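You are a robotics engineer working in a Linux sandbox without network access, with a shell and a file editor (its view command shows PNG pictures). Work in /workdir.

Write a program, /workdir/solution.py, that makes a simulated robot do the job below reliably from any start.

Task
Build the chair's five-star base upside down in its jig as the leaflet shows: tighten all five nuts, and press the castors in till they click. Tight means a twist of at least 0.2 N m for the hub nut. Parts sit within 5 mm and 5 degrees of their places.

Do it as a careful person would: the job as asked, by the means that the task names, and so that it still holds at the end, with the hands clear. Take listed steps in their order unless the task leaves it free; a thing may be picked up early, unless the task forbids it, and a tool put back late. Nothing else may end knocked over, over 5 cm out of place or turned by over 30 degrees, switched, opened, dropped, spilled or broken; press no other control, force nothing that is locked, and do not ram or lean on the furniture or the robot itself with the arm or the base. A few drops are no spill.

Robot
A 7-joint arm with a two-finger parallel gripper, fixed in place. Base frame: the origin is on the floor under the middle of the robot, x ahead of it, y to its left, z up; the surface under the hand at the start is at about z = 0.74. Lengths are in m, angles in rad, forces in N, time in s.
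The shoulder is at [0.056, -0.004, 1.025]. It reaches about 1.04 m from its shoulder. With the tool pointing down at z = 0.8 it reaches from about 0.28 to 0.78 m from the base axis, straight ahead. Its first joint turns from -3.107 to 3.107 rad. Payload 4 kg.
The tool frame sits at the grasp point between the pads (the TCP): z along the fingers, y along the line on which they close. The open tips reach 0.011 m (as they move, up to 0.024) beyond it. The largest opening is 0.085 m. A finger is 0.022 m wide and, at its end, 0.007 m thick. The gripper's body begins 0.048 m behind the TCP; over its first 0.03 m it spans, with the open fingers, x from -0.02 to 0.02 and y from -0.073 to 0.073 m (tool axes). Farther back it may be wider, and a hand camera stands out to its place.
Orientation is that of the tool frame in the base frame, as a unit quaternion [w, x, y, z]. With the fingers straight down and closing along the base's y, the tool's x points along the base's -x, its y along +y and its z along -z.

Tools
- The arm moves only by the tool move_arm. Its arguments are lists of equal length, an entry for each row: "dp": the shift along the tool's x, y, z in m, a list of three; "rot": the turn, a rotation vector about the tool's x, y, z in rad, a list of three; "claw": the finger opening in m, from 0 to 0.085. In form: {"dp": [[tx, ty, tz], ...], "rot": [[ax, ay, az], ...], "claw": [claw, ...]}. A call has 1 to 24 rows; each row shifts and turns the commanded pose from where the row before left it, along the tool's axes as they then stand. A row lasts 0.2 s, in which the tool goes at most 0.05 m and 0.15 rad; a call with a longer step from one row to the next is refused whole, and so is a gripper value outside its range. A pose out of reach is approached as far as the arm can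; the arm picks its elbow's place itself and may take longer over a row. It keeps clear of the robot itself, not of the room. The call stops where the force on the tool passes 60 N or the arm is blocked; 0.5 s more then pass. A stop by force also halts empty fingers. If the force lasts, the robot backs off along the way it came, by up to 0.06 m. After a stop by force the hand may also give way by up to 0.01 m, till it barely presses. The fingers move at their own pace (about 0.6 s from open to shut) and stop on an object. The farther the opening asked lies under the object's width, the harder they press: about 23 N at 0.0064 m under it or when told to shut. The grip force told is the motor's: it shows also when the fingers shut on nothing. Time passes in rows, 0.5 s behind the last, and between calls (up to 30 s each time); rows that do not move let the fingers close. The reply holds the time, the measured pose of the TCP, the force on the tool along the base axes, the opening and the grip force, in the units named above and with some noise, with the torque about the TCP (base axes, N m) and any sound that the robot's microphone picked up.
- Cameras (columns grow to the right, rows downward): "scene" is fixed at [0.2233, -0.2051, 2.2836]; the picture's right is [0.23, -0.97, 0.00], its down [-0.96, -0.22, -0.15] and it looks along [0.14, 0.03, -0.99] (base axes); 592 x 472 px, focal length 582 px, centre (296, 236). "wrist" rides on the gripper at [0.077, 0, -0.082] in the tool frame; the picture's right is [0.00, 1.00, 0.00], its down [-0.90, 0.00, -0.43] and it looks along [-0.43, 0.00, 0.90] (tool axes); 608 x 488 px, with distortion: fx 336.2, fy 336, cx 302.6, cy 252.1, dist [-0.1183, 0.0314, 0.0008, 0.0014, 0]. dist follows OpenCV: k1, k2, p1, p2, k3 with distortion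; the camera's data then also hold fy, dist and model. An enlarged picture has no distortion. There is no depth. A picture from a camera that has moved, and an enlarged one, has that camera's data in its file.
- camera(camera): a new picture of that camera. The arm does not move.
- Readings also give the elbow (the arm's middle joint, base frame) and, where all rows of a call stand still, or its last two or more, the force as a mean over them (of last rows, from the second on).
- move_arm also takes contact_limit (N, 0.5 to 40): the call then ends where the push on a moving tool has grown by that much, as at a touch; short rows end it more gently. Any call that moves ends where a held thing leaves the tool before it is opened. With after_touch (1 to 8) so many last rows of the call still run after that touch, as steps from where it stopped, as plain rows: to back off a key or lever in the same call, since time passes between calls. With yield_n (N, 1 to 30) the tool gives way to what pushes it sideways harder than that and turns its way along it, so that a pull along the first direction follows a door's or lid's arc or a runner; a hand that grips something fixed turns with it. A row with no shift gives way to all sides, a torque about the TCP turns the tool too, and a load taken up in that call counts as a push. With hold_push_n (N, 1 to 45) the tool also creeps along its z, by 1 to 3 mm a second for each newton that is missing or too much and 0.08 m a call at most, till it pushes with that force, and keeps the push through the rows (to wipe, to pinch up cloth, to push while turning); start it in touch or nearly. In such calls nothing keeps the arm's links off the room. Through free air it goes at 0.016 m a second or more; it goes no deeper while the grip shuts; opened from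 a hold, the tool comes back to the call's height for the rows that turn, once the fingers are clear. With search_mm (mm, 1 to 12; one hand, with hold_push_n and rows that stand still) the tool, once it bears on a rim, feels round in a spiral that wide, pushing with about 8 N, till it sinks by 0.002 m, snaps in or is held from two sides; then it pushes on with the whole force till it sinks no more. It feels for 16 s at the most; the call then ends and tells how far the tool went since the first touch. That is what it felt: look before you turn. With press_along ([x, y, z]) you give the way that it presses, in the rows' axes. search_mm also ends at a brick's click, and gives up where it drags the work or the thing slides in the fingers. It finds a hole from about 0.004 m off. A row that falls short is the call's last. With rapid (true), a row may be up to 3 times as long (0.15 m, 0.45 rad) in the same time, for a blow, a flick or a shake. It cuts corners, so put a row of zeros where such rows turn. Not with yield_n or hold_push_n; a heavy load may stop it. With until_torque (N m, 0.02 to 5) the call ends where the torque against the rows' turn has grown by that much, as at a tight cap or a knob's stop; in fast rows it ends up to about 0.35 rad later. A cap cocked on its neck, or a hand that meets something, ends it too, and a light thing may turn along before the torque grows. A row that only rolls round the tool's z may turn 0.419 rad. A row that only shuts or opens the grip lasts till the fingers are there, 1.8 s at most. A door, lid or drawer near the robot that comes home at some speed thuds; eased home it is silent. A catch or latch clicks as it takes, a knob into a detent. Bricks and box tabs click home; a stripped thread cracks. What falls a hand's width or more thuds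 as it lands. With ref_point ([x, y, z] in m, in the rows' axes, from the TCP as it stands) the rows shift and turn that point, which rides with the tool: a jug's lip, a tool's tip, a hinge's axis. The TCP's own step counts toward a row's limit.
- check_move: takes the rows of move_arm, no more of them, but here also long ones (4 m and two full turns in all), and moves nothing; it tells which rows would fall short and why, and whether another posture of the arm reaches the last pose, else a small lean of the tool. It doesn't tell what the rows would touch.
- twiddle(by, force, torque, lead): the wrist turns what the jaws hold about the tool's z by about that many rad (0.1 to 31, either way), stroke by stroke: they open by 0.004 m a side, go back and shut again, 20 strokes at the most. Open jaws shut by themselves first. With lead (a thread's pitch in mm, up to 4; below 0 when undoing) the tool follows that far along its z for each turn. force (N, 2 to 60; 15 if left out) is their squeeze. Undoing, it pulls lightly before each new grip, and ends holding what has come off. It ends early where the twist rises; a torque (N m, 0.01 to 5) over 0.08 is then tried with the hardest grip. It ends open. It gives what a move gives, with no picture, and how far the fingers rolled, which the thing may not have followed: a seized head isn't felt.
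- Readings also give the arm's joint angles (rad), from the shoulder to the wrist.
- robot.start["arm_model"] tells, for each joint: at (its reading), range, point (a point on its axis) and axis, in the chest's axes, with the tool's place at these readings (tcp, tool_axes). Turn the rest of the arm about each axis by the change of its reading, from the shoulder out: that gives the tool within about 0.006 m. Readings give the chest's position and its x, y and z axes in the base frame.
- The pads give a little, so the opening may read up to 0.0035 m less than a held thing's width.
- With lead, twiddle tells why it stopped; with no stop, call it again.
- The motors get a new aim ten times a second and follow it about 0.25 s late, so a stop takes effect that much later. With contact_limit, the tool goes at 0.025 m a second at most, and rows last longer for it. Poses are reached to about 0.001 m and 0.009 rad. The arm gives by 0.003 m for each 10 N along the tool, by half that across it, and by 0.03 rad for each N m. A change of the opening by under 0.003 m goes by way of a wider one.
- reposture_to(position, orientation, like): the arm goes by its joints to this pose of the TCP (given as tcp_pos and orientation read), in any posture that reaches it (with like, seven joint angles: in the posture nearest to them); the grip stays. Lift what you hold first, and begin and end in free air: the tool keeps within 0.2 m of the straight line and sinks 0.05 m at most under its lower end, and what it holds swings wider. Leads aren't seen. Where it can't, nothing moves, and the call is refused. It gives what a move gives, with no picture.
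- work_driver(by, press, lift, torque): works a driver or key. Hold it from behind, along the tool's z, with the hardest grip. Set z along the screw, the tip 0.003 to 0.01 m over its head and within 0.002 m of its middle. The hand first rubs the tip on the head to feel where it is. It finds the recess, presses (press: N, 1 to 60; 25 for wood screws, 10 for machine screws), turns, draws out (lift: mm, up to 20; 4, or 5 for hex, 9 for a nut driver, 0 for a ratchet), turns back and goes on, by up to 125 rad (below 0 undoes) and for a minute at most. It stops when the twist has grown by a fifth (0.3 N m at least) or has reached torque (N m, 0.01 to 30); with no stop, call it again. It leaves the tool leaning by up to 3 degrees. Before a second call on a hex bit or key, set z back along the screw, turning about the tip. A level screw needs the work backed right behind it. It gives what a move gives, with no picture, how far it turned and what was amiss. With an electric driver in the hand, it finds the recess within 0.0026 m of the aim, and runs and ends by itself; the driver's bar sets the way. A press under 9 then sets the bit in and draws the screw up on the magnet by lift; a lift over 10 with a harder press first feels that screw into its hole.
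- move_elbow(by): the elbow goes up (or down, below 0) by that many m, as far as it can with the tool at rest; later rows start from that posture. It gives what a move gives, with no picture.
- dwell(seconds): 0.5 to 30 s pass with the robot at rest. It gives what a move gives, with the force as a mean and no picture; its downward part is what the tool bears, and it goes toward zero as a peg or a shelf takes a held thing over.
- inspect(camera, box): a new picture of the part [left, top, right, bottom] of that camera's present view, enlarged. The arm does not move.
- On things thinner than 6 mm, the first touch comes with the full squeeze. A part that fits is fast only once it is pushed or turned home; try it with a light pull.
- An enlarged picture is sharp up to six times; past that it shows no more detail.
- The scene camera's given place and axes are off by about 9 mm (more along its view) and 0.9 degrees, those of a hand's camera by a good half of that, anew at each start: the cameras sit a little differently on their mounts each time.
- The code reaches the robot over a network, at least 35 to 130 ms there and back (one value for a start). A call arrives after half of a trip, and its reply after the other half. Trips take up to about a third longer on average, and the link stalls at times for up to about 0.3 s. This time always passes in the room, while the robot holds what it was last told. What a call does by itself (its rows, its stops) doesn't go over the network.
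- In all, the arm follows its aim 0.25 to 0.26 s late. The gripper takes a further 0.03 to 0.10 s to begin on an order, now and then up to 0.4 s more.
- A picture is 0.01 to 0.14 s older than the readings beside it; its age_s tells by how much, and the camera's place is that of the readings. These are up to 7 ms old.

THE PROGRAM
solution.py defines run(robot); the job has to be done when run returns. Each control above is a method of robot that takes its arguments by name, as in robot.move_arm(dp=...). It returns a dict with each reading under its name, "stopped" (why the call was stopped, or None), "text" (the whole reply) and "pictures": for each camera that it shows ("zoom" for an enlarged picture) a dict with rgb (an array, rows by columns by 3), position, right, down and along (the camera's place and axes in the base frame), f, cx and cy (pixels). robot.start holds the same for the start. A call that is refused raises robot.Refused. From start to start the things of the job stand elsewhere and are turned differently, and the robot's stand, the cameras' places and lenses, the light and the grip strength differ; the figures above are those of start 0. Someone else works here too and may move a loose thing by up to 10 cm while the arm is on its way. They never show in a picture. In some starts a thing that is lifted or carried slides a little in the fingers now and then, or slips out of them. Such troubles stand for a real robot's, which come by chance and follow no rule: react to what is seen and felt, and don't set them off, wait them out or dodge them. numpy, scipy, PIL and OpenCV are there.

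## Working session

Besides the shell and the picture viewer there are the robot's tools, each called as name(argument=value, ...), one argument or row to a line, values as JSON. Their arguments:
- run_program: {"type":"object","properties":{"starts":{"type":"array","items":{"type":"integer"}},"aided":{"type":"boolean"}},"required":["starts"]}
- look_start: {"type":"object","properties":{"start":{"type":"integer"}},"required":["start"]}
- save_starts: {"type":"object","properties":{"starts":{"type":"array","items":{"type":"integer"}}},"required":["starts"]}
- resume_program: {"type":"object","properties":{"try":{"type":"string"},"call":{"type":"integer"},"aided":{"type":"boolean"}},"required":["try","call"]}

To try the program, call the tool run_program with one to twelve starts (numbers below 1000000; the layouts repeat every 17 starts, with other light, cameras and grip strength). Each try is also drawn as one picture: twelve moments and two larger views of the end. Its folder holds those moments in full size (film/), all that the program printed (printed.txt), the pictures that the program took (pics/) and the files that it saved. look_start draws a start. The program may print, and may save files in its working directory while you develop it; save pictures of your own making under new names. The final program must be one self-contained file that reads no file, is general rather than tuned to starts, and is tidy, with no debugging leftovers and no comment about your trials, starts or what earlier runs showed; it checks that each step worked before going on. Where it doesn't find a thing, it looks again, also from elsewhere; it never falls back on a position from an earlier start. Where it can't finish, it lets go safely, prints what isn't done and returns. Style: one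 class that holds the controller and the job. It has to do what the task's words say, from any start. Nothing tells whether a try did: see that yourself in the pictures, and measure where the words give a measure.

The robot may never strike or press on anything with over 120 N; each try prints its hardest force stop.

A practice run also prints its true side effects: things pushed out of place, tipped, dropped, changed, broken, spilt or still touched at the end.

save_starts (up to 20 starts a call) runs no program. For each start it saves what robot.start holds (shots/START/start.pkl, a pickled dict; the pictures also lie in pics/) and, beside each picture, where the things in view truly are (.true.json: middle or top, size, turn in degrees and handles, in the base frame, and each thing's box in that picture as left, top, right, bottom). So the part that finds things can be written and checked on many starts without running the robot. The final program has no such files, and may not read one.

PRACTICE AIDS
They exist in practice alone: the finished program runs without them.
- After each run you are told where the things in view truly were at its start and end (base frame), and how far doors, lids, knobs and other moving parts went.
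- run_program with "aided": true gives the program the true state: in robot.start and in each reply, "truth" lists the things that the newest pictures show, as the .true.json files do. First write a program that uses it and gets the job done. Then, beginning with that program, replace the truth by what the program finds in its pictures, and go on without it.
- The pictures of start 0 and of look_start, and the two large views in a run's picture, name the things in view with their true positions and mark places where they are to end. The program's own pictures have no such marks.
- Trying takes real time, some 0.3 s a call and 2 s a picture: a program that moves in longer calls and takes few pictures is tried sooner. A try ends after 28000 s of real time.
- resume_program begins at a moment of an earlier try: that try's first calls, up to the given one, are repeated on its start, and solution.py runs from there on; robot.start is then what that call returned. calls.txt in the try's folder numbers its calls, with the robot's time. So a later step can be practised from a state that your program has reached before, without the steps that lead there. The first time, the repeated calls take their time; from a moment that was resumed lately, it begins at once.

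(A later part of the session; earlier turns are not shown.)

```bash
cd /workdir && cat src/g_job.py
```

```text
    # The job

    def mounted(self, kind, place=0):
        return next((thing for thing in self.built if thing.kind is kind and thing.place == place), None)

    def seat(self, kind, place):
        """Where a part belongs, and the thing that it is fitted to. A nut's seat is the start of the thread."""
        jig, hub = self.fixed[0], self.mounted(self.hub)
        if kind is self.hub:
            return raised(jig.frame, 0.012), jig
        if kind is self.plate:
            return raised(hub.frame, 0.04), hub
        if kind is self.castor:
            leg = self.mounted(self.leg, place)
            return leg.frame @ pose((LEG_LENGTH, 0, 0.0165)), leg
        stud = hub.frame @ spin(place * FIFTH) @ pose((STUD_CIRCLE, 0, 0))
        if kind is self.nut:
            return raised(stud, 0.046 + THREAD), hub
        way = placed(jig.frame @ spin(place * FIFTH), (STUD_CIRCLE + LEG_LENGTH, 0, 0)) - stud[:3, 3]
        return pose(stud[:3, 3] + 0.008 * UP, np.arctan2(way[1], way[0]) * UP), hub

    def open_seats(self, kind):
        """Numbers and poses of the seats still to be filled: crosswise for the nuts, else the farthest first."""
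        seats = [(place, self.seat(kind, place)[0]) for place in (0, 2, 4, 1, 3)[:kind.count]
                 if not self.mounted(kind, place)]
        return seats if kind is self.nut else sorted(seats, key=lambda entry: -polar(entry[1][:3, 3])[1])

    def is_home(self, kind, frame, seat):
        """Whether a part at this pose sits down in its seat."""
        seat = matched(kind, raised(seat, -THREAD * (kind is self.nut)), frame)
        rise = placed(frame - seat, kind.model.corners)[:, 2].max()
        turned = 0.0 if kind is self.nut else norm(rotation(inv(seat) @ frame))
        return norm(placed(frame - seat, kind.middle)) < 0.004 and rise < 0.0035 and turned < 0.07

    def count_as_built(self, kind, frame, place):
        seat = raised(self.seat(kind, place)[0], -THREAD * (kind is self.nut))
        self.built.append(thing_of(kind, pose((*frame[:2, 3], seat[2, 3]), yaw(matched(kind, frame, seat)) * UP), place))
        self.setbacks = 0

    def take_in(self, thing):
        """Counts in a part that was found again. On its seat, a nut or castor still has to be made fast."""
        kind = thing.kind
        for place, seat in self.open_seats(kind):
            if kind in (self.nut, self.castor):
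                if norm((thing.frame - seat)[:3, 3] * (1, 1, 0.4)) < 0.005 and tilt(thing.frame) < 0.2:
                    thing.place = place
            elif self.is_home(kind, thing.frame, seat):
                self.count_as_built(kind, thing.frame, place)
                return
        self.loose.insert(0, thing)

    def refresh(self, base, views, cover=()):
        """Measures again a mounted thing that has some play in its seat."""
        if base.kind is not self.jig:
            frame, support = self.measure(base.kind.model, base.frame, views, (0.002, 0.002, 0, 0, 0, 0.015),
                                          pose(middle_of(base)), [*(one for one in self.built if one is not base), *cover])
            self.note("base", base.kind, frame, base.frame, support)
            if support > 0.6 * base.kind.support:
                base.frame = frame

    def fetch(self, kind):
        """Takes hold of the first part of this kind that the hand can do something with. Returns the plan."""
        for _ in range(4):
            plan = next(filter(None, (self.next_move(thing) for thing in self.loose if thing.kind is kind)), None)
            if plan is None:
                break
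            if self.approach(plan):
                self.grasp(plan)
                return plan
        for thing in self.loose:
            thing.sure &= thing.kind is not kind
        raise RuntimeError(f"no {kind.name} lies where the hand can take it")

    def skirt_bore(self, seat):
        """Carries a nut round the hub's bore, out of which it could not be fetched, if the way leads across it."""
        centre = self.mounted(self.hub).frame[:3, 3]
        here, there = (np.arctan2(*(frame[:3, 3] - centre)[1::-1]) for frame in (self.tool, seat))
        if abs(wrap(there - here)) > 1.7:
            halfway = centre + 0.11 * spin(here + wrap(there - here) / 2)[:3, 0]
            self.travel(self.holding(pose((halfway - seat[:3, 3]) * (1, 1, 0)) @ raised(seat, 0.025)))

    def lead_in(self, seat):
        """Lowers the held part into the mouth of its close fit in small steps. Tells whether it went in."""
        kind = self.held.kind
        above = self.holding(raised(seat, kind.entry + 0.002))
        self.straight(above, step=0.01)
        self.settle(above, placed(self.held.grip, kind.pins))
        free = self.weigh()
        for depth in np.linspace(-0.0005, 0.0045, 5):
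            self.nudge(self.holding(raised(seat, kind.entry - depth)), still=5)
            self.note("lead", kind, self.tool @ self.held.grip, seat, self.force[2] - free)
            if self.force[2] - free > kind.feel:
                break
        if kind is self.leg:
            self.check_grip(self.picture())
        return self.carried().frame[2, 3] < seat[2, 3] + kind.entry - 0.002

    def insert(self, place, goal):
        """Carries the held part over its seat, turned like the goal, aims by the camera and leads it in.

        Returns the pose at which it is to end.
        """
        kind = self.held.kind
        seat, base = self.seat(kind, place)
        turn = spin(yaw(goal) - yaw(seat))
        if kind is self.nut:
            self.skirt_bore(seat @ turn)
        self.travel(self.holding(raised(seat @ turn, kind.entry + 0.02)))
        site = self.site(self.carried())
        offsets = [(0, 0), (0, 0), (-1, 0), (1, 0), (0, 1), (0, -1), (-1, 1), (1, -1), (1, 1), (-1, -1), (-2, 0), (2, 0)]
        for offset in 0.0012 * np.array(offsets):
            view = self.picture()
            if not self.check_grip(view):
                raise RuntimeError(f"the {kind.name} can't be made out in the fingers")
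            self.refresh(base, [view], [self.carried()])
            seat = self.seat(kind, place)[0] @ turn
            if kind is self.nut:
                seat = seat @ spin(yaw(self.carried().frame) - yaw(seat))
            if not in_reach(self.holding(seat)) or headroom(site.tight, self.holding(seat), self.hand_body) < 0.0:
                break
            if self.lead_in(seat @ pose((*offset, 0))):
                return seat
            self.straight(raised(self.tool, 0.02), step=0.01)
        raise RuntimeError(f"the {kind.name} did not go in")

    def lower(self, seat):
        """Lowers the held part until its seat bears it."""
        if self.creep(self.holding(raised(seat, 0.002)), 5) and self.carried().frame[2, 3] > seat[2, 3] + 0.005:
            raise RuntimeError(f"the {self.held.kind.name} stuck on its way down")
        self.nudge(self.holding(raised(seat, -0.0003)), still=3)
        self.note("low", self.held.kind, self.tool @ self.held.grip, seat, self.force[2])

    def click(self, seat):
        """Presses the held castor down in small steps until it snaps in. If nothing is heard, a light pull tries it."""
        self.heard, free = "", self.weigh(4)
        if self.carried().frame[2, 3] > seat[2, 3] + 0.007:
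            self.creep(self.holding(raised(seat, 0.006)), 12, step=0.003)
        for _ in range(14):
            self.note("click", self.castor, self.tool @ self.held.grip, seat, self.force[2])
            if "snap" in self.heard or "click" in self.heard:
                return
            if self.force[2] - free > 17:
                break
            self.follow([raised(self.tool, -0.0012)], still=2)
        while self.carried().frame[2, 3] < seat[2, 3] + 0.007:
            if self.follow([raised(self.tool, 0.0012)], still=3) or self.force[2] - free < -4:
                self.note("pull", self.castor, self.tool @ self.held.grip, seat, self.force[2])
                self.follow([raised(self.tool, -0.0012)], still=2)
                return
        raise RuntimeError("the castor did not click in")

    def tighten(self, thing):
        """Runs a nut that sits on its stud down the thread, and tightens it."""
        seat, rolled = self.seat(self.nut, thing.place)[0], 0.0
        start = np.clip(thing.frame[2, 3] - seat[2, 3], -THREAD, 0.0)
        above = hand_pose(raised(seat, 0.003 + fingertip(self.nut.width))[:3, 3], polar(seat[:3, 3])[0])
        self.set_claw(self.nut.opening)
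        self.travel(raised(above, 0.03))
        thing.sure = False
        while rolled < 50:
            tool = raised(above, max(start - rolled / (2 * np.pi) * PITCH_MM / 1000, -THREAD))
            tool = hand_pose(tool[:3, 3], yaw(self.tool))
            self.set_claw(self.nut.opening)
            if self.creep(tool, 5, step=0.01):
                raise RuntimeError("the fingers met something beside the nut")
            self.settle(tool)
            reply = self.read(self.robot.twiddle(by=min(31.0, 52 - rolled), lead=PITCH_MM, torque=TORQUE))
            self.claw = self.width
            rolled += max(reply["fingers rolled"], 5.0)
            self.note("twiddle", self.nut, self.tool, seat, (rolled, reply["stopped"]))
            if "torque" in (reply["stopped"] or ""):
                self.let_go(self.nut.opening)
                self.review(thing)
                return
            if reply["stopped"]:
                break
        raise RuntimeError("the nut did not get tight")

    def review(self, thing):
        """Looks at a part from two sides after it was let go, and counts it as built if it is home."""
        kind = thing.kind
        seat, base = self.seat(kind, thing.place)
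        guess = raised(thing.frame, seat[2, 3] - thing.frame[2, 3] - THREAD * (kind is self.nut))
        centre = placed(guess, kind.middle)
        self.forget(thing)
        self.built.append(thing)
        try:
            views = self.views_round((centre + guess[:3, 3]) / 2, 0.17 + kind.size, (1.5, -1.5), -0.05)
            self.refresh(base, views)
        finally:
            self.loose.insert(0, self.built.pop())
        frame, support = self.measure(kind.model, guess, views, (0.004, 0.004, 0.005, 0.06, 0.06, kind.twist),
                                      pose(centre), self.built)
        self.note("review", kind, frame, guess, support)
        if support < 0.7 * kind.support or not self.is_home(kind, frame, self.seat(kind, thing.place)[0]):
            raise RuntimeError(f"the {kind.name} is not home")
        self.forget(thing)
        self.count_as_built(kind, frame, thing.place)

    def advance(self, kind):
        """Takes one part of this kind a step further: into view, into a handier pose, or home."""
        parts = [thing for thing in self.loose if thing.kind is kind]
        doubtful = [thing for thing in parts if not thing.sure]
        if doubtful or not parts:
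            self.seek(kind, doubtful[0] if doubtful else None)
            return
        if kind is self.nut and parts[0].place is not None:
            self.tighten(parts[0])
        else:
            self.mount(self.fetch(kind))

    def mount(self, plan):
        """Carries out a plan with the part in the hand, and lets go of it."""
        kind, seat = plan.thing.kind, plan.goal
        if plan.thing.place is not None:
            self.straight(self.holding(raised(seat, self.carried().frame[2, 3] - seat[2, 3])))
        else:
            self.lift()
            if plan.place is None:
                self.set_down(plan.goal)
                return
            seat = self.insert(plan.place, plan.goal)
        askew = kind is self.castor and norm(rotation(inv(seat) @ self.seat(kind, plan.place)[0])) > 0.1
        if askew:
            self.creep(self.holding(raised(seat, 0.004)), 3, step=0.003)
        elif kind is self.castor:
            self.click(seat)
        else:
            self.lower(seat)
        thing = self.part_with()
        thing.frame, thing.place = seat, plan.place
        self.let_go(kind.opening)
        if kind is self.nut:
            thing.sure = True
        elif not askew:
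            self.review(thing)

    def free_hand(self):
        """After a failed step: sets down what is held, and takes the fingers clear."""
        if self.held:
            self.put_down()
        elif self.claw != OPEN:
            self.let_go(min(OPEN, max(self.claw, self.width + 0.012)))

    def build(self, kind):
        """Mounts all parts of a kind. Tells whether that was done."""
        stuck = False
        for _ in range(kind.count + 40):
            try:
                if stuck:
                    self.free_hand()
                if not self.open_seats(kind):
                    return True
                stuck = False
                self.advance(kind)
            except RuntimeError as trouble:
                print(f"{kind.name}: {trouble}")
                stuck, self.setbacks = True, self.setbacks + 1
        return False

    def withdraw(self):
        """Leaves the hand empty and well over the work."""
        try:
            if self.held:
                self.put_down()
        except RuntimeError as trouble:
            print(trouble)
        self.let_go(min(OPEN, self.width + 0.012))
        self.straight(within_reach(raised(self.tool, max(0.0, self.table + 0.3 - self.tool[2, 3]))))

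    def work(self):
        """The whole job, in the leaflet's order."""
        try:
            self.take_stock()
            all(self.build(kind) for kind in self.kinds)
        except RuntimeError as trouble:
            print(trouble)
        self.withdraw()
        missing = {kind.name: kind.count - sum(thing.kind is kind for thing in self.built) for kind in self.kinds}
        missing = [f"{count} x {name}" for name, count in missing.items() if count]
        print("Not done: " + ", ".join(missing) if missing else "The base is built.")
```

```bash
cd /workdir && sed -n 328,358p src/a_head.py; cat src/b_see.py
```

```text
def kind_of(name, model, **traits):
    """A kind of thing: how it looks, lies, is gripped and is put in place.

    level: height of its outline. fold: its symmetry. turns: ways round that look alike from above.
    lookalikes: turns that leave it filling much the same room.
    twist: how far a first guess may be turned. support: least share of its edges that must show.
    attitudes: turns from upright in which it can lie, the handiest first, each with the tilt from which it falls into it.
    holds: points between the pads, each with its closing line and a cost. bite: how far the fingertips pass that point.
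    side: the hand's largest sideways lean on it. entry: height over the seat at which the close fit begins.
    pins: the points that have to line up there. front: how far they must stand out on the camera's side.
    feel: the push that tells a miss.
    """
    usual = dict(count=1, colour="grey", fold=1, turns=1, twist=0.08, support=0.45, attitudes=[((0, 0, 0), 0.0)],
                 lookalikes=[], side=0.0, pins=[(0, 0, 0)], front=-1.0, feel=2.0, weight=2.0)
    middle = (model.corners.min(0) + model.corners.max(0)) / 2 * (UP if "fold" in traits else 1)
    return SimpleNamespace(name=name, model=model, middle=middle, size=norm(model.corners - middle, axis=1).max(),
                           skin=skin([body.corners for body in model.bodies], 0.008), **{**usual, **traits})


def thing_of(kind, frame, place=None, sure=True):
    """A thing at a pose. place: the number of the seat that it is on. sure: whether it was seen there."""
    return SimpleNamespace(kind=kind, frame=frame, place=place, sure=sure)


def middle_of(thing):
    return placed(thing.frame, thing.kind.middle)


def slants(kind, frame):
    # Seeing

    @staticmethod
    def mount_of(data):
        axes = np.array([data["right"], data["down"], data["along"]]).T
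        return pose(data["position"], Rotation.from_matrix(axes).as_rotvec())

    def picture(self):
        """A new view from the wrist camera."""
        data = self.robot.camera(camera="wrist")["pictures"]["wrist"]
        return SimpleNamespace(image=cv2.GaussianBlur(data["rgb"].astype(np.float32), (0, 0), 0.8),
                               mount=self.mount_of(data), focal=np.array([data["f"], data.get("fy", data["f"])]),
                               centre=np.array([data["cx"], data["cy"]]) - 0.5, dist=data.get("dist", [0] * 5),
                               tool=self.tool, hand=shape(finger_solids(self.width) + [palm_solid()], spacing=0.005))

    def eye(self, view):
        return view.mount @ self.correction

    @staticmethod
    def pixels(view, points):
        """Pixels of points given in the camera's axes; those far outside its field stay far outside."""
        flat = points[..., :2] / np.maximum(points[..., 2:], 0.005)
        x, y = flat[..., 0], flat[..., 1]
        k1, k2, p1, p2, _ = view.dist
        square = np.minimum(x * x + y * y, 2.0)
        scale = 1 + k1 * square + k2 * square ** 2 + 2 * (p1 * y + p2 * x) * (square < 2.0)
        return (flat * scale[..., None] + square[..., None] * (p2, p1)) * view.focal + view.centre

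    def project(self, view, points):
        return self.pixels(view, placed(inv(self.eye(view)), points))

    @staticmethod
    def hidden(points, eye, model, frame, margin):
        """Which points the model, grown by the margin, hides from the eye."""
        points, eye = placed(inv(frame), points), placed(inv(frame), eye)
        rays = (points - eye) / norm(points - eye, axis=1)[:, None]
        result = np.zeros(len(points), bool)
        for body in model.bodies:
            near = (rays @ (body.middle - eye)) ** 2 > norm(body.middle - eye) ** 2 - (body.radius + 0.005) ** 2
            if not near.any():
                continue
            normals, offsets = body.planes[:, :3], body.planes[:, 3] - margin
            start = points[near] @ normals.T + offsets
            slope = normals @ eye + offsets - start
            crossing = -start / np.where(slope == 0, 1e-12, slope)
            enter = np.where(slope < 0, crossing, 0).max(1, initial=0)
            leave = np.where(slope >= 0, crossing, 1).min(1, initial=1)
            result[near] |= enter < leave
        return result

    def outline(self, model, frame, view, cover):
        """The model's edge samples that show in a view; cover lists other things that may hide them."""
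        eye = self.eye(view)
        sight = placed(inv(frame), eye[:3, 3]) - model.edges[:, 0]
        facing = (model.edges[:, 2:] * sight[:, None]).sum(2) > 0
        edges = model.edges[facing[:, 0] != facing[:, 1]]
        points = placed(frame, edges[:, 0])
        spots = self.project(view, points)
        shown = ((spots > 4) & (spots < np.array(view.image.shape[1::-1]) - 5)).all(1)
        screens = [(model, frame, -0.0002), (view.hand, view.tool, 0.001)]
        for screen in screens + [(thing.kind.model, thing.frame, 0.0005) for thing in cover]:
            shown[shown] = ~self.hidden(points[shown], eye[:3, 3], *screen)
        return edges[shown]

    def edge_profiles(self, model, views, cover, change, values, spread):
        """Across each edge sample: how its place moves with the values, and the picture's contrast per half pixel."""
        slopes, lines = [], []
        for view in views:
            def in_camera(these):
                frame, correction = change(these)
                return inv(view.mount @ correction) @ frame

            edges = self.outline(model, change(values)[0], view, cover)
            frame = in_camera(values)
            spots = self.pixels(view, placed(frame, edges[:, 0]))
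            along = self.pixels(view, placed(frame, edges[:, 0] + 1e-4 * edges[:, 1])) - spots
            across = np.c_[-along[:, 1], along[:, 0]] / norm(along, axis=1)[:, None]
            moved = [self.pixels(view, placed(in_camera(values + step), edges[:, 0]))
                     for step in 1e-5 * np.eye(len(values))]
            slopes.append(((np.array(moved) - spots) * across).sum(2).T / 1e-5)
            lines.append((view.image, spots, across))
        slopes = np.vstack(slopes)
        reach = int(2 * min(90, 6 + 1.5 * norm(slopes * spread, axis=1).max(initial=0)))
        steps = np.arange(-reach, reach + 1)[None, :, None] / 2
        profiles = [cv2.remap(image, (spots[:, None] + steps * across[:, None]).astype(np.float32), None,
                              cv2.INTER_CUBIC, borderMode=cv2.BORDER_REPLICATE)
                    for image, spots, across in lines if len(spots)]
        if len(slopes) < 12:
            return None, None
        return slopes, 2 * norm(ndimage.gaussian_filter1d(np.vstack(profiles), 1.2, axis=1, order=1), axis=2)

    def search(self, slopes, strength, spread):
        """The change within the spread that puts most edge samples on edges, by a narrowing random search."""
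        every = max(1, len(slopes) // 400)
        slopes, strength = slopes[::every], strength[::every]
        rows, reach = np.arange(len(slopes)), strength.shape[1] // 2
        typical = 2 * np.median(norm(slopes * spread, axis=1))
        best = np.zeros((1, len(spread)))
        for scale in (1.0, 0.35, 0.12, 0.04):
            tries = best[self.chance.integers(len(best), size=2000)]
            tries = np.vstack([best, np.clip(tries + scale * self.chance.uniform(-1, 1, tries.shape), -1, 1)])
            slack = max(1.5, typical * scale / 6)
            reward = ndimage.gaussian_filter1d(ndimage.maximum_filter1d(strength, int(slack) * 2 + 1), slack / 2)
            columns = np.clip(reach + 2 * (tries * spread) @ slopes.T + 0.5, 0, 2 * reach).astype(int)
            best = tries[np.argsort(0.02 * (tries ** 2).mean(1) - reward[rows, columns].mean(1))[:25]]
        return best[0] * spread

    def align(self, model, views, change, spread, cover=()):
        """Fits values, each off by up to its spread; change(values) gives the model's pose and the camera's correction.

        Returns the values and the share of the model's edges that the pictures bear out.
        """
        spread = np.asarray(spread, float)
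        values, support = np.zeros(len(spread)), 0.0
        for scale in (1.0, 0.2, 0.0, 0.0, 0.0):
            slopes, contrast = self.edge_profiles(model, views, cover, change, values, spread * scale)
            if slopes is None:
                return values, 0.0
            before, after = np.roll(contrast, 1, 1), np.roll(contrast, -1, 1)
            strength = np.where((contrast >= before) & (contrast >= after), contrast ** 2 / (contrast ** 2 + 25), 0)
            if scale:
                values = values + self.search(slopes, strength, spread * scale)
                continue
            steps = (np.arange(contrast.shape[1]) - contrast.shape[1] // 2) / 2
            peak = np.arange(len(slopes)), np.argmax(strength * np.exp(-steps ** 2 / 6), axis=1)
            bend = np.minimum(before[peak] + after[peak] - 2 * contrast[peak], -1e-6)
            offsets = steps[peak[1]] + np.clip((before[peak] - after[peak]) / (4 * bend), -0.5, 0.5)
            step = np.zeros(len(values))
            for _ in range(6):
                misses = offsets - slopes @ step
                weighted = slopes.T * (strength[peak] / (1 + (misses / 0.6) ** 2))
                step = np.linalg.solve(weighted @ slopes + np.diag(6 / spread ** 2),
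                                       weighted @ offsets - 6 * values / spread ** 2)
            values = values + step
            support = np.mean(strength[peak] * (abs(misses) < 1.2))
        return values, support

    def measure(self, model, guess, views, spread, about=None, cover=()):
        """Pose of a model near a guess, and its support. The spread is along and round the axes of the frame about."""
        about = pose(guess[:3, 3]) if about is None else about
        spread = np.array(spread, float)
        free = spread > 0

        def change(values):
            full = np.zeros(6)
            full[free] = values
            return about @ pose(full[:3], full[3:]) @ inv(about) @ guess, self.correction

        values, support = self.align(model, views, change, spread[free], cover)
        return change(values)[0], support
```

```bash
cd /workdir && cat src/e_find.py
```

```text
    # Finding

    def viewpoint(self, point, distance, heading, lean):
        """Tool pose from which the point shows at that distance, in the middle of the picture above the fingers."""
        attitude = hand_pose((0, 0, 0), heading, lean)
        return pose(point - placed(attitude @ self.camera_in_tool, distance * np.array([0, -0.24, 0.97]))) @ attitude

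    def look_at(self, point, distance, turn=0.0, lean=0.2):
        """A view of the point, turned so far from its bearing; the hand leans in or out as the arm needs."""
        bearing = polar(point)[0]
        wanted = self.viewpoint(point, distance, bearing + turn, lean)
        swings = sorted(np.linspace(-0.7, 0.7, 15), key=abs)
        tools = [turned_about(point, pose(turn=swing * spin(bearing)[:3, 1])) @ wanted for swing in swings]
        tool = next((tool for tool in tools if in_reach(tool)), wanted)
        self.travel(raised(tool, max(0.0, self.safe_heights(tool[None])[0] - tool[2, 3])))
        return self.picture()

    def views_round(self, point, distance, turns, lean):
        """Views of a point with these turns, beginning at the end that is nearer for the wrist."""
        return [self.look_at(point, distance, turn, lean) for turn in turns[::1 if self.joints[6] > 0 else -1]]

    def survey(self):
        """Views of the whole work place, from other places each time."""
        shift, turn = ((0.0, -1.57), (-0.15, 1.57), (0.2, -1.2))[self.surveys % 3]
        self.surveys += 1
        bearings = np.linspace(-1.05, 0.95, 5) + shift
        if polar(self.tool[:3, 3])[0] > 0:
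            bearings = bearings[::-1]
        return [self.look_at(around(bearing, 0.54, self.table), 0.49, turn) for bearing in bearings]

    @staticmethod
    def tints(view):
        """Red and blue against green, which shadows and exposure leave alone."""
        logs = np.log(cv2.GaussianBlur(view.image, (0, 0), 1.0) + 8)
        return logs[..., ::2] - logs[..., 1:2]

    def region(self, view, *clouds):
        """Mask of the pixels that these convex clouds of points cover, with a small margin."""
        mask = np.zeros(view.image.shape[:2], np.uint8)
        for cloud in clouds:
            points = placed(inv(self.eye(view)), cloud)
            points = points[points[:, 2] > 0.01]
            if len(points):
                cv2.fillConvexPoly(mask, cv2.convexHull(self.pixels(view, points).round().astype(np.int32)), 1)
        return cv2.dilate(mask, np.ones((5, 5), np.uint8)) > 0

    def silhouette(self, view, model, frame):
        return self.region(view, *(placed(frame, body.edges[:, 0]) for body in model.bodies))

    def evidence(self, view, colour):
        """Where a view shows the colour with no known thing to account for it, and where it shows another colour."""
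        red, blue = np.moveaxis(self.tints(view) - self.table_tint, 2, 0)
        table = (abs(red) < 0.13) & (abs(blue) < 0.05)
        shows = {"table": table, "any": ~table,
                 "grey": (red > 0.14) & (red < 0.5) & (blue > -0.12) | (blue > 0.25),
                 "wood": (red > 0.2) & (red - blue < 0.75) & (blue < -0.11),
                 "orange": red - blue > 0.75}[colour]
        free = ~self.silhouette(view, view.hand, view.tool)
        unknown = shows & free
        if colour == "grey":
            corners = self.desk.points[self.desk.vertices]
            unknown &= self.region(view, prism(np.vstack(np.linspace(corners, np.roll(corners, 1, 0))), self.table))
        for thing in self.things():
            if thing.sure and (colour == thing.kind.colour or "any" in (colour, thing.kind.colour)):
                unknown &= ~self.silhouette(view, thing.kind.model, thing.frame)
        return unknown.astype(np.float32), (free & ~shows).astype(np.float32)

    def chart(self, views, colour, level):
        """Map of the work place at a height over the table: its cells, and how much of each shows the colour."""
        grid = np.stack(np.meshgrid(*(np.arange(*ends, CELL) for ends in AREA.T), self.table + level, indexing="ij"), -1)
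        found, seen = np.zeros((2,) + grid.shape[:2], np.float32)
        for view in views:
            spots = self.project(view, grid[:, :, 0]).astype(np.float32)
            free = ~self.silhouette(view, view.hand, view.tool)
            found += cv2.remap(self.evidence(view, colour)[0], spots, None, cv2.INTER_LINEAR)
            seen += cv2.remap(free.astype(np.float32), spots, None, cv2.INTER_LINEAR)
        return grid[:, :, 0], found / np.maximum(seen, 0.5)

    def inland(self, points):
        """How far points lie within the edge of the work table."""
        return -(points[..., :2] @ self.desk.equations[:, :2].T + self.desk.equations[:, 2]).max(-1)

    def peaks(self, grid, score, least):
        """Cells on the work table at which a map has a peak of at least that height, the highest first."""
        score = score + self.chance.uniform(0, 1e-4, score.shape)
        cells = map(tuple, np.argwhere((score > least) & (score == ndimage.maximum_filter(score, 11))))
        return sorted((cell for cell in cells if self.inland(grid[cell]) > 0), key=lambda cell: -score[cell])

    @staticmethod
    def footprint(kind, frame):
        """The thing seen from above, as a square of cells about the frame's parent origin."""
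        half = int(kind.size / CELL) + 6
        mask = np.zeros((2 * half + 1,) * 2, np.uint8)
        for body in kind.model.bodies:
            cells = (placed(frame, body.corners)[:, 1::-1] / CELL + half) * 16
            cv2.fillConvexPoly(mask, cv2.convexHull(cells.round().astype(np.int32)), 1, shift=4)
        return mask

    def outlines_found(self, kind, views):
        """Upright poses at which the kind's outline is filled with its colour and has little of it round about."""
        grid, colour = self.chart(views, kind.colour, kind.level)
        centred, turn = pose(-kind.middle * (1, 1, 0)), 2 * np.pi / kind.fold / kind.turns
        angles = np.linspace(0, turn, int(turn * kind.size / 0.008) + 1, endpoint=False)
        best, which = np.zeros(colour.shape, np.float32), np.zeros(colour.shape)
        for angle in angles:
            mask = self.footprint(kind, spin(angle) @ centred)
            rim = cv2.dilate(mask, np.ones((7, 7), np.uint8)) - mask
            score = cv2.filter2D(colour, -1, mask / mask.sum() - rim / rim.sum(), borderType=cv2.BORDER_CONSTANT)
            which[score > best] = angle
            best = np.maximum(best, score)
        return [pose((*grid[cell][:2], self.table), which[cell] * UP) @ centred
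                for cell in self.peaks(grid, best, 0.3)[:2 * kind.count + 3]]

    def recognise(self, kind, guess, views, spread):
        """Pose and support of a thing that lies as guessed but for a small shift and turn on the table."""
        return self.measure(kind.model, guess, views, (spread, spread, 0, 0, 0, kind.twist),
                            pose(placed(guess, kind.middle)))

    def spot(self, kind, views, spread=0.01):
        """The things of a kind that lie upright on the table in these views."""
        fits, found = [], []
        for guess in self.outlines_found(kind, views):
            fits += [self.recognise(kind, turned_about(placed(guess, kind.middle), turn) @ guess, views, spread)
                     for turn in spins(kind.turns)]
        for frame, support in sorted(fits, key=lambda fit: -fit[1]):
            if support > kind.support and all(gap(other.kind.model, placed(inv(other.frame) @ frame, kind.skin)) > -0.003
                                              for other in found + self.loose):
                found.append(thing_of(kind, frame))
        return found[:kind.count]

    def take_stock(self):
        """Finds the fixtures and the parts; of each kind the farthest is to be taken first."""
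        views = self.find_jig()
        self.fixed.append(thing_of(self.fittings, self.fixed[0].frame))
        self.fixed += self.spot(self.leaflet, views, 0.03)
        for more in range(3):
            racks = self.spot(self.rack, self.survey() if more else views, 0.012)
            if racks:
                self.fixed += racks
                views.append(self.look_at(middle_of(racks[0]), 0.35, -1.57, 0.0))
                break
        self.loose += [thing_of(self.castor, thing.frame @ RACKED) for thing in self.spot(self.racked, views)]
        for kind in self.kinds[:-1]:
            self.loose += self.spot(kind, views)
        self.loose.sort(key=lambda thing: -polar(middle_of(thing))[1])

    def find_jig(self):
        """Finds the table and the jig. Returns the views of the work place."""
        self.set_claw(OPEN)
        for _ in range(3):
            views = self.survey()
            tints = np.vstack([self.tints(view)[20:280:4, 150:450:4].reshape(-1, 2) for view in views[1:-1]])
            counts, *bins = np.histogram2d(*tints.T, bins=50, range=[(-1, 1)] * 2)
            common = np.unravel_index(ndimage.gaussian_filter(counts, 1).argmax(), counts.shape)
            common = np.array([bins[0][common[0]], bins[1][common[1]]]) + 0.02
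            self.table_tint = np.median(tints[norm(tints - common, axis=1) < 0.1], axis=0)
            grid, colour = self.chart(views, "table", 0.0)
            patches = ndimage.label(ndimage.binary_opening(colour > 0.3, iterations=2))[0]
            self.desk = ConvexHull(grid[patches == np.argmax(np.bincount(patches.ravel())[1:]) + 1, :2])
            guesses = self.outlines_found(self.jig, views)
            if guesses and self.calibrate(guesses[0], views):
                return views
        raise RuntimeError("the jig was not found")

    def calibrate(self, frame, views):
        """Measures the jig and, from views of it all round, how the camera really sits on the hand."""
        stations = [(0.34, 0.0, 0.4), (0.2, -2.4, 0.0), (0.17, -1.2, 0.3), (0.3, 0.6, -0.25), (0.17, 1.6, 0.0),
                    (0.26, 2.6, 0.1)]
        close = [self.look_at(placed(frame, (0, 0, 0.012)), *station) for station in stations]
        spread = np.array([0.012, 0.012, 0.004, 0.03] + [0.008] * 3 + [0.015] * 3)
        for these, scale in ((views, 1.0), (views + close[:1], 0.7), (close, 0.7), (close, 0.4), (close, 0.3)):
            def change(values):
                return frame @ pose(values[:3], values[3] * UP), self.correction @ pose(values[4:7], values[7:])

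            values, support = self.align(self.jig.model, these, change, spread * scale)
            frame, self.correction = change(values)
        if support < 0.45:
            self.correction = np.eye(4)
            return False
        self.table, self.fixed = frame[2, 3], [thing_of(self.jig, frame)]
        return True

    # Finding again what has fallen or been moved

    def strangers(self, kind, views, near):
        """Places where the kind's colour shows with no known thing to account for it, the likeliest first."""
        grid, colour = self.chart(views, kind.colour, kind.level)
        colour = ndimage.grey_opening(colour, 2) * (self.inland(grid) > 0.003)
        blur = 0.4 * kind.size / CELL
        full = ndimage.gaussian_filter(self.footprint(kind, pose(-kind.middle)).astype(float), blur).max()
        share = ndimage.gaussian_filter(colour, blur) / full
        cells = self.peaks(grid, share, 0.15)
        return [grid[cell] for cell in sorted(cells, key=lambda cell: norm(grid[cell] - near) - min(share[cell], 0.6))]

    def shapes_found(self, kind, views, point, sway):
        """Poses near the point, resting on what is there, in which the thing fills what shows of its colour.

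        Many poses climb at random, tilting in steps of the sway; the best few of each attitude are returned.
        """
        count, cloud = 240, self.chance.permutation(kind.skin)[:150] - kind.middle
        ground = self.relief([thing for thing in self.things() if thing.sure], 0.0)
        clues = []
        for view in views:
            found, other = self.evidence(view, kind.colour)
            near = self.region(view, point + prism(circle(kind.size + 0.04), -0.03, 0.07))
            marks = self.chance.permutation(np.argwhere(ndimage.grey_opening(found * near, 3)))[:30, ::-1]
            reach = 0.2 * kind.size * view.focal[0] / norm(point - self.eye(view)[:3, 3])
            clues.append((view, cv2.GaussianBlur(found - other, (0, 0), reach / 5), marks, reach))

        def rate(turns, spots):
            points = cloud @ np.swapaxes(turns.as_matrix(), 1, 2) + spots[:, None]
            drops = (points[..., 2] - height_at(ground, points)).min(1)[:, None] * UP
            score = -3 * (spots - drops)[:, 2] - 20 * np.maximum(0.0, norm((spots - point)[:, :2], axis=1) - 0.05)
            for view, picture, marks, reach in clues:
                pixels = self.project(view, points - drops[:, None]).astype(np.float32)
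                score += cv2.remap(picture, pixels, None, cv2.INTER_LINEAR).mean(1) / len(views)
                misses = np.square(pixels[:, :60, None] - marks.astype(np.float32)).sum(3).min(1)
                score += (1 / (1 + misses / reach ** 2)).sum(1) / 30 / len(views)
            return score, spots - drops

        turns = Rotation.from_rotvec(self.chance.uniform(0, 2 * np.pi, (count, 1)) * UP) * Rotation.from_rotvec(
            [kind.attitudes[k % len(kind.attitudes)][0] for k in range(count)])
        scores, spots = rate(turns, point + self.chance.uniform(-0.03, 0.03, (count, 3)))
        for scale in np.geomspace(1.0, 0.06, 60):
            twists = scale * self.chance.normal(0, (sway, sway, 0.5), (count, 3)) * self.chance.random((count, 1))
            tried = Rotation.from_rotvec(twists) * turns
            gains, moved = rate(tried, spots + scale * self.chance.normal(0, 0.012, (count, 3)))
            better = gains > scores
            turns[better], spots[better], scores[better] = tried[better], moved[better], gains[better]
        groups = [[] for _ in kind.attitudes]
        for k in np.argsort(-scores):
            frame = pose(spots[k], turns[k].as_rotvec()) @ pose(-kind.middle)
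            group = groups[attitude_of(kind, frame)]
            if len(group) < 3 and all(misfit(kind, frame, other) > 0.25 * kind.size for other in group):
                group.append(frame)
        return [frame for group in groups for frame in group]

    def identify(self, kind, views, point, hints=()):
        """The pose, in any attitude, that these views bear out best for a thing near the point, and its support."""
        arms = np.sqrt(np.square(kind.skin - kind.middle) @ (1 - np.eye(3))).max(0)
        anyhow = np.r_[[0.008] * 3, np.minimum(0.008 / arms, 0.3)]
        level = np.array([0.01, 0.01, 0, 0, 0, min(0.012 / kind.size, 0.3)])
        cover = [thing for thing in self.things() if thing.sure and thing.kind is not self.jig]
        ground = self.relief(cover + self.fixed[:1], 0.004)
        colours = [self.evidence(view, kind.colour)[0] for view in views]

        def fit(guess, spread):
            about = guess @ pose(kind.middle) if spread.all() else pose(placed(guess, kind.middle))
            frame, support = self.measure(kind.model, guess, views, spread, about, cover)
            length = sum(len(self.outline(kind.model, frame, view, cover)) for view in views)
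            missed = sum(mask[~self.silhouette(view, kind.model, frame)].sum() for view, mask in zip(views, colours))
            points = placed(frame, kind.skin)
            lowest = points[:, 2].min() - self.table
            propped = (height_at(ground, points) > np.maximum(points[:, 2] - 0.004, self.table + 0.002)).any()
            afloat = not propped and (lowest > 0.003 or slants(kind, frame).min() > 0.15)
            doubt = 0.1 * afloat + 100 * max(0.0, -0.0007 - lowest)
            return SimpleNamespace(frame=frame, support=support, merit=length * (support - 0.3 - doubt) - missed / 12)

        fits = [fit(guess, level) for guess in self.shapes_found(kind, views, point, 0.0)]
        fits += [fit(guess, anyhow) for guess in [*hints, *self.shapes_found(kind, views, point, 0.25)]]
        best = max(fits, key=lambda one: one.merit)
        fits += [fit(best.frame @ turn, anyhow) for turn in kind.lookalikes]
        fits += [fit(self.resting(kind, best.frame @ turn), level) for turn in kind.lookalikes]
        for count, scale in ((6, 1.0), (3, 0.4)):
            fits = sorted(fits, key=lambda one: -one.merit)[:count]
            fits = [max(one, fit(one.frame, anyhow * scale), key=lambda one: one.merit) for one in fits]
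        if getattr(self,'dbg',0): print([(attitude_of(kind,o.frame),round(float(o.support),2),round(o.merit)) for o in fits])#DBG
        best = max(fits, key=lambda one: one.merit)
        return best.frame, best.support

    def locate(self, kind, point, hints):
        """Looks closely, from four sides, for a thing near the point. Returns it, or None."""
        for _ in range(2):
            views = self.views_round(point, 0.19 + 1.2 * kind.size, (2.3, 0.8, -0.8, -2.3), -0.3)
            frame, support = self.identify(kind, views, point, hints)
            self.note("locate", kind, frame, pose(point), support)
            thing = thing_of(kind, frame)
            if support < 0.8 * kind.support or self.inland(middle_of(thing)) < 0:
                return None
            if support > kind.support and norm(middle_of(thing) - point) < 0.05:
                return thing
            point, hints = middle_of(thing), [frame]
        return None

    def leads(self, kind, last):
        """Places at which to look closely for a missing thing: round where it was last, then anywhere."""
        near = self.tool[:3, 3] if last is None else middle_of(last)
        if last:
            views = self.views_round(np.r_[near[:2], self.table + kind.level], 0.4, (1.57, -1.57), 0.0)
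            frame, support = self.recognise(kind, last.frame, views, 0.008)
            if support > kind.support:
                yield placed(frame, kind.middle)
            yield from self.strangers(kind, views, near)[:2]
            yield np.r_[near[:2], height_at(self.relief(self.built, 0.01), near) + kind.level]
        for _ in range(2):
            yield from self.strangers(kind, self.survey(), near)[:2]

    def seek(self, kind, last):
        """Finds a missing thing, given what was last known of it, if anything, and puts it first in line."""
        self.set_claw(OPEN)
        hints = [seat for _, seat in self.open_seats(kind)] + ([last.frame] if last else [])
        for point in self.leads(kind, last):
            thing = self.locate(kind, point, [hint for hint in hints if norm(placed(hint, kind.middle) - point) < 0.07])
            if thing:
                self.forget(last)
                self.take_in(thing)
                return
        self.forget(last)
        raise RuntimeError(f"a missing {kind.name} was not found")
```

```bash
cd /workdir && cat dev/r2.py dev/r5.py dev/sub.py dev/build.py dev/final.py dev/tr.py; ls dev; ls
```

```text
import pickle, traceback, builtins, time
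_LOG=open('log.txt','w');_B=[None]
def _log(*a):
    r=_B[0].robot if _B[0] else None
    builtins.print(f"{r.t:7.1f} #{r.n}" if r else '',*a,file=_LOG);_LOG.flush()
def print(*a):
    _log('PRINT',*a);builtins.print(f"{_B[0].robot.t:.0f} #{_B[0].robot.n}",*a)
def _things(l): return [(t.kind.name,t.frame.copy(),t.place,t.sure) for t in l]
def _note(self,tag,kind,a,b,val):
    d=inv(b)@a if tag!='grip' else a@inv(b)
    if tag=='grip':
        t=(placed(a,kind.pins[0] if kind.fold==1 else (0,0,0))-placed(b,kind.pins[0] if kind.fold==1 else (0,0,0)))
    else: t=a[:3,3]-b[:3,3]
    more=''
    if tag=='locate':
        m=placed(a,kind.middle);tr=[x for l in self.truths[-4:] for x in l or [] if kind.name in x['name']]
        tr=min(tr,key=lambda x:norm(x['centre']-m)) if tr else {}
        more=f"at {m.round(3)} tilt {np.degrees(tilt(a)):.0f} yaw {np.degrees(yaw(a)):.0f} att {attitude_of(kind,a)} TRUTH {tr.get('centre')} {tr.get('tilt')} {tr.get('yaw')}"
        self.events.append(dict(kind=kind.name,frame=a,point=b[:3,3],pics=(len(self.pics)-4,len(self.pics)),built=_things(self.built),loose=_things(self.loose)))
    _log(f"{tag:7s} {kind.name:6s} d {np.round(t*1000,1)} r {np.round(rotation(d),3)} {np.round(float(val),2) if not isinstance(val,tuple) else val} w {self.width:.4f} {more}")
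    self.log.append(dict(tag=tag,kind=kind.name,a=a,b=b,pic=len(self.pics)-1))
ChairBase.note=_note
class _Count:
    def __init__(s,r): s.r=r;s.n=0;s.t=0;s.Refused=r.Refused;s.start=r.start;s.truth=None;s.drop=None;s.b=None;s.trace=[];s.limit=4500
    def __getattr__(s,k):
        f=getattr(s.r,k)
        def g(**kw):
            s.n+=1;dropped=False
            if k=='move_arm' and s.drop is not None and s.b.held and s.b.carrying:
                n=len(kw['dp'])
                if s.drop<n:
                    m=min(n,s.drop+2)
                    kw=dict(dp=kw['dp'][:m],rot=kw['rot'][:m],claw=[c if i<s.drop else min(.085,s.b.held.kind.width+.012) for i,c in enumerate(kw['claw'][:m])]);s.drop=None;dropped=True
                else: s.drop-=n
            if s.t>s.limit: raise SystemExit('sim time limit')
            r=f(**kw);s.trace.append((s.n,k,r.get('t'),r.get('tcp_pos'),r.get('orientation'),r.get('joint angles'),r.get('force'),r.get('width'),kw if k!='camera' else None,r.get('text') if k=='move_arm' else None));s.t=r.get('t',s.t);s.truth=r.get('truth')
            if dropped: r=dict(r,stopped='the held thing left the tool (injected)')
            if r.get('heard') or (r.get('stopped') and k!='twiddle'): _log(f"  {k}: heard {r.get('heard')} stopped {r.get('stopped')} F {r.get('force')} at {r.get('tcp_pos')} q {r.get('joint angles')}")
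            return r
        return g
def _setup(robot):
    np.set_printoptions(precision=4,suppress=True,linewidth=200)
    b=_B[0]=ChairBase(_Count(robot));b.robot.b=b;b.log=[];b.pics=[];b.truths=[];b.events=[];b.carrying=False;pic=b.picture
    def picture():
        v=pic();b.pics.append((b.tool,b.width,b.robot.n));b.truths.append(b.robot.truth);return v
    b.picture=picture
    stock=b.take_stock
    def take_stock():
        stock();_log('stock',[t.kind.name for t in b.fixed],[sum(t.kind is k for t in b.loose) for k in b.kinds]);b.stock=_things(b.loose)
    b.take_stock=take_stock
    trav=b.travel
    def travel(target):
        b.carrying=True
        try: trav(target)
        finally: b.carrying=False
    b.travel=travel
    grasp=b.grasp
    def grasp_(p):
        k=p.thing.kind;_log(f"PLAN {k.name} at {middle_of(p.thing).round(3)} att {attitude_of(k,p.thing.frame)} cost {p.cost:.2f} place {p.place} pinch {np.round(p.pinch,3)} lean {np.pi-tilt(p.tool):.2f} -> att {attitude_of(k,p.goal)} at {placed(p.goal,k.middle).round(3)} lean {np.pi-tilt(p.goal@inv(p.grip)):.2f}");grasp(p)
    b.grasp=grasp_
    rep=b.repose
    def repose(*a): e=inv(b.tool)@a[0];_log('REPOSE',np.round(b.joints,2),'want',np.round(joint_angles(a[0]),2),'err',e[:3,3],rotation(e));rep(*a)
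    b.repose=repose
    return b
def _save(b):
    pickle.dump(dict(trace=b.robot.trace,log=[p[:2] for p in b.pics],calls=[p[2] for p in b.pics],notes=b.log,cal=b.correction,jig=b.fixed[0].frame if b.fixed else None,fixed=_things(b.fixed),tint=b.table_tint,cam=b.camera_in_tool,desk=b.desk and b.desk.points[b.desk.vertices],truths=b.truths,events=b.events,stock=getattr(b,'stock',None),built=_things(b.built),loose=_things(b.loose)),open('state.pkl','wb'))
def _topple(b,kind,att):
    """puts the first part of a kind into an attitude"""
    thing=[t for t in b.loose if t.kind is kind][0]
    for _ in range(3):
        site=b.site(thing);plan=b.plan(thing,site,b.rests(thing,site,[att]))
        if not plan: print('no topple plan',att);return False
        if b.approach(plan): break
    b.grasp(plan);b.mount(plan);b.seek(kind,b.loose[0]);return True
def _closeups(b,kind):
    m=middle_of(b.loose[0])
    for turn,lean in ((0,.2),(0,.75),(0,-.6)):
        v=b.look_at(m,.15,turn,lean);u=b.project(v,m)
        b.robot.inspect(camera='wrist',box=[int(u[0]-60),int(u[1]-48),int(u[0]+60),int(u[1]+48)])
def _drops(b,which):
    """which: {kind name: [rows of travel before each drop]}"""
    mount=b.mount
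    def mount_(plan):
        l=which.get(plan.thing.kind.name)
        b.robot.drop=l.pop(0) if l else None
        try: mount(plan)
        finally: b.robot.drop=None
    b.mount=mount_
def _skip_tighten(b):
    b.tighten=lambda t:(b.forget(t),b.count_as_built(t.kind,t.frame,t.place))
def run(robot):
    b=_setup(robot);n=_start(robot);r=np.random.default_rng(n+SEED);R=lambda lo,hi:int(r.integers(lo,hi))
    try:
        b.robot.limit=LIMIT;b.take_stock()
        mode=MODES[n]
        if mode=='leg':
            b.build(b.hub);_drops(b,{'leg':[x for i in range(5) for x in (R(2,16),None,None)]});b.build(b.leg)
        elif mode=='nut':
            _drops(b,{'hub':[R(2,12)],'clamp plate':[R(2,14)],'nut':[x for i in range(5) for x in (R(1,10),None,None)]});_skip_tighten(b)
            for k in b.kinds[:4]:
                if not b.build(k): break
        elif mode=='castor':
            b.build(b.hub);b.build(b.leg)
            _drops(b,{'castor':[x for i in range(5) for x in (R(2,22),None,None)]});b.build(b.castor)
        b.withdraw();print('end')
    except SystemExit as e: print(e)
    finally: _save(b)
SEED=0;LIMIT=1500
MODES={2:'leg',3:'leg',6:'leg',4:'nut',7:'nut',8:'nut',9:'castor',10:'castor'}
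def sub(f,a,b,c=1):
    f={'a':'src/a_head.py','b':'src/b_see.py','c':'src/c_class.py','d':'src/d_move.py','e':'src/e_find.py','f':'src/f_hand.py','g':'src/g_job.py'}.get(f,f)
    s=open(f).read();assert s.count(a)>=1,(f,a);assert c!=1 or s.count(a)==1,('many',f,a);open(f,'w').write(s.replace(a,b))
def between(f,a,z,b):
    f={'a':'src/a_head.py','b':'src/b_see.py','c':'src/c_class.py','d':'src/d_move.py','e':'src/e_find.py','f':'src/f_hand.py','g':'src/g_job.py'}.get(f,f)
    s=open(f).read();i=s.index(a);j=s.index(z,i+1) if z else len(s);open(f,'w').write(s[:i]+b+s[j:])
import glob
def source(extra=''):
    parts=['a_head','c_class','d_move','b_see','e_find','f_hand','g_job']
    import os
    return ''.join(open(f'src/{p}.py').read() for p in parts if os.path.exists(f'src/{p}.py')).rstrip()+'\n'+extra
#MAIN
import sys
open('solution.py','w').write(source(''.join('\n\n'+open(f).read() for f in sys.argv[1:])))
import re
exec(open('dev/build.py').read().split('#MAIN')[0])
s=''.join(l for l in source().splitlines(True) if 'self.note(' not in l and '#DBG' not in l)
open('solution.py','w').write(s+'\n\ndef run(robot):\n    ChairBase(robot).work()\n')
import sys,pickle,numpy as np
np.set_printoptions(precision=3,suppress=True,linewidth=200)
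st=pickle.load(open(f'runs/{sys.argv[1]}/state.pkl','rb'))
for n,k,t,p,q,j,F,w,kw,text in st['trace']:
    if int(sys.argv[2])<=n<=int(sys.argv[3]) and k!='camera':
        print(n,k[:4],t,np.array(p),np.array(j).round(2),F,w,len(kw.get('dp',[])),np.sum(kw['dp'],0) if 'dp' in kw else '',np.sum(kw['rot'],0) if 'dp' in kw else '', text if len(sys.argv)>4 else '')
a1.py
base0.py
build.py
cal0.npy
cal0.py
dims1.py
dims2.py
dims3.py
ev.py
final.py
fixed_020_start1.pkl
fixed_020_start10.pkl
fixed_020_start2.pkl
fixed_020_start3.pkl
fixed_020_start4.pkl
fixed_020_start5.pkl
fixed_020_start6.pkl
fixed_020_start7.pkl
fixed_020_start8.pkl
fixed_020_start9.pkl
geo.py
hash.py
hubplan.py
kin.py
mont.py
notes.py
off.py
r1.py
r2.py
r3.py
r4.py
r5.py
scene_a.png
scene_b.png
show.py
stock_020_start1.pkl
stock_020_start2.pkl
stock_020_start4.pkl
stock_020_start6.pkl
sub.py
t1.py
t10.py
t11.py
t12.py
t13.py
t14.py
t15.py
t16.py
t17.py
t2.py
t20.py
t21.py
t22.py
t23.py
t24.py
t25.py
t3.py
t4.py
t5.py
t6.py
t7.py
t8.py
t9.py
tr.py
truths.py
v.png
v0.png
v1.png
v2.png
v3.png
wrist_a.png
wrist_b.png
x.py
dev
pics
runs
shots
solution.py
src
src_020
src_022
start0
```

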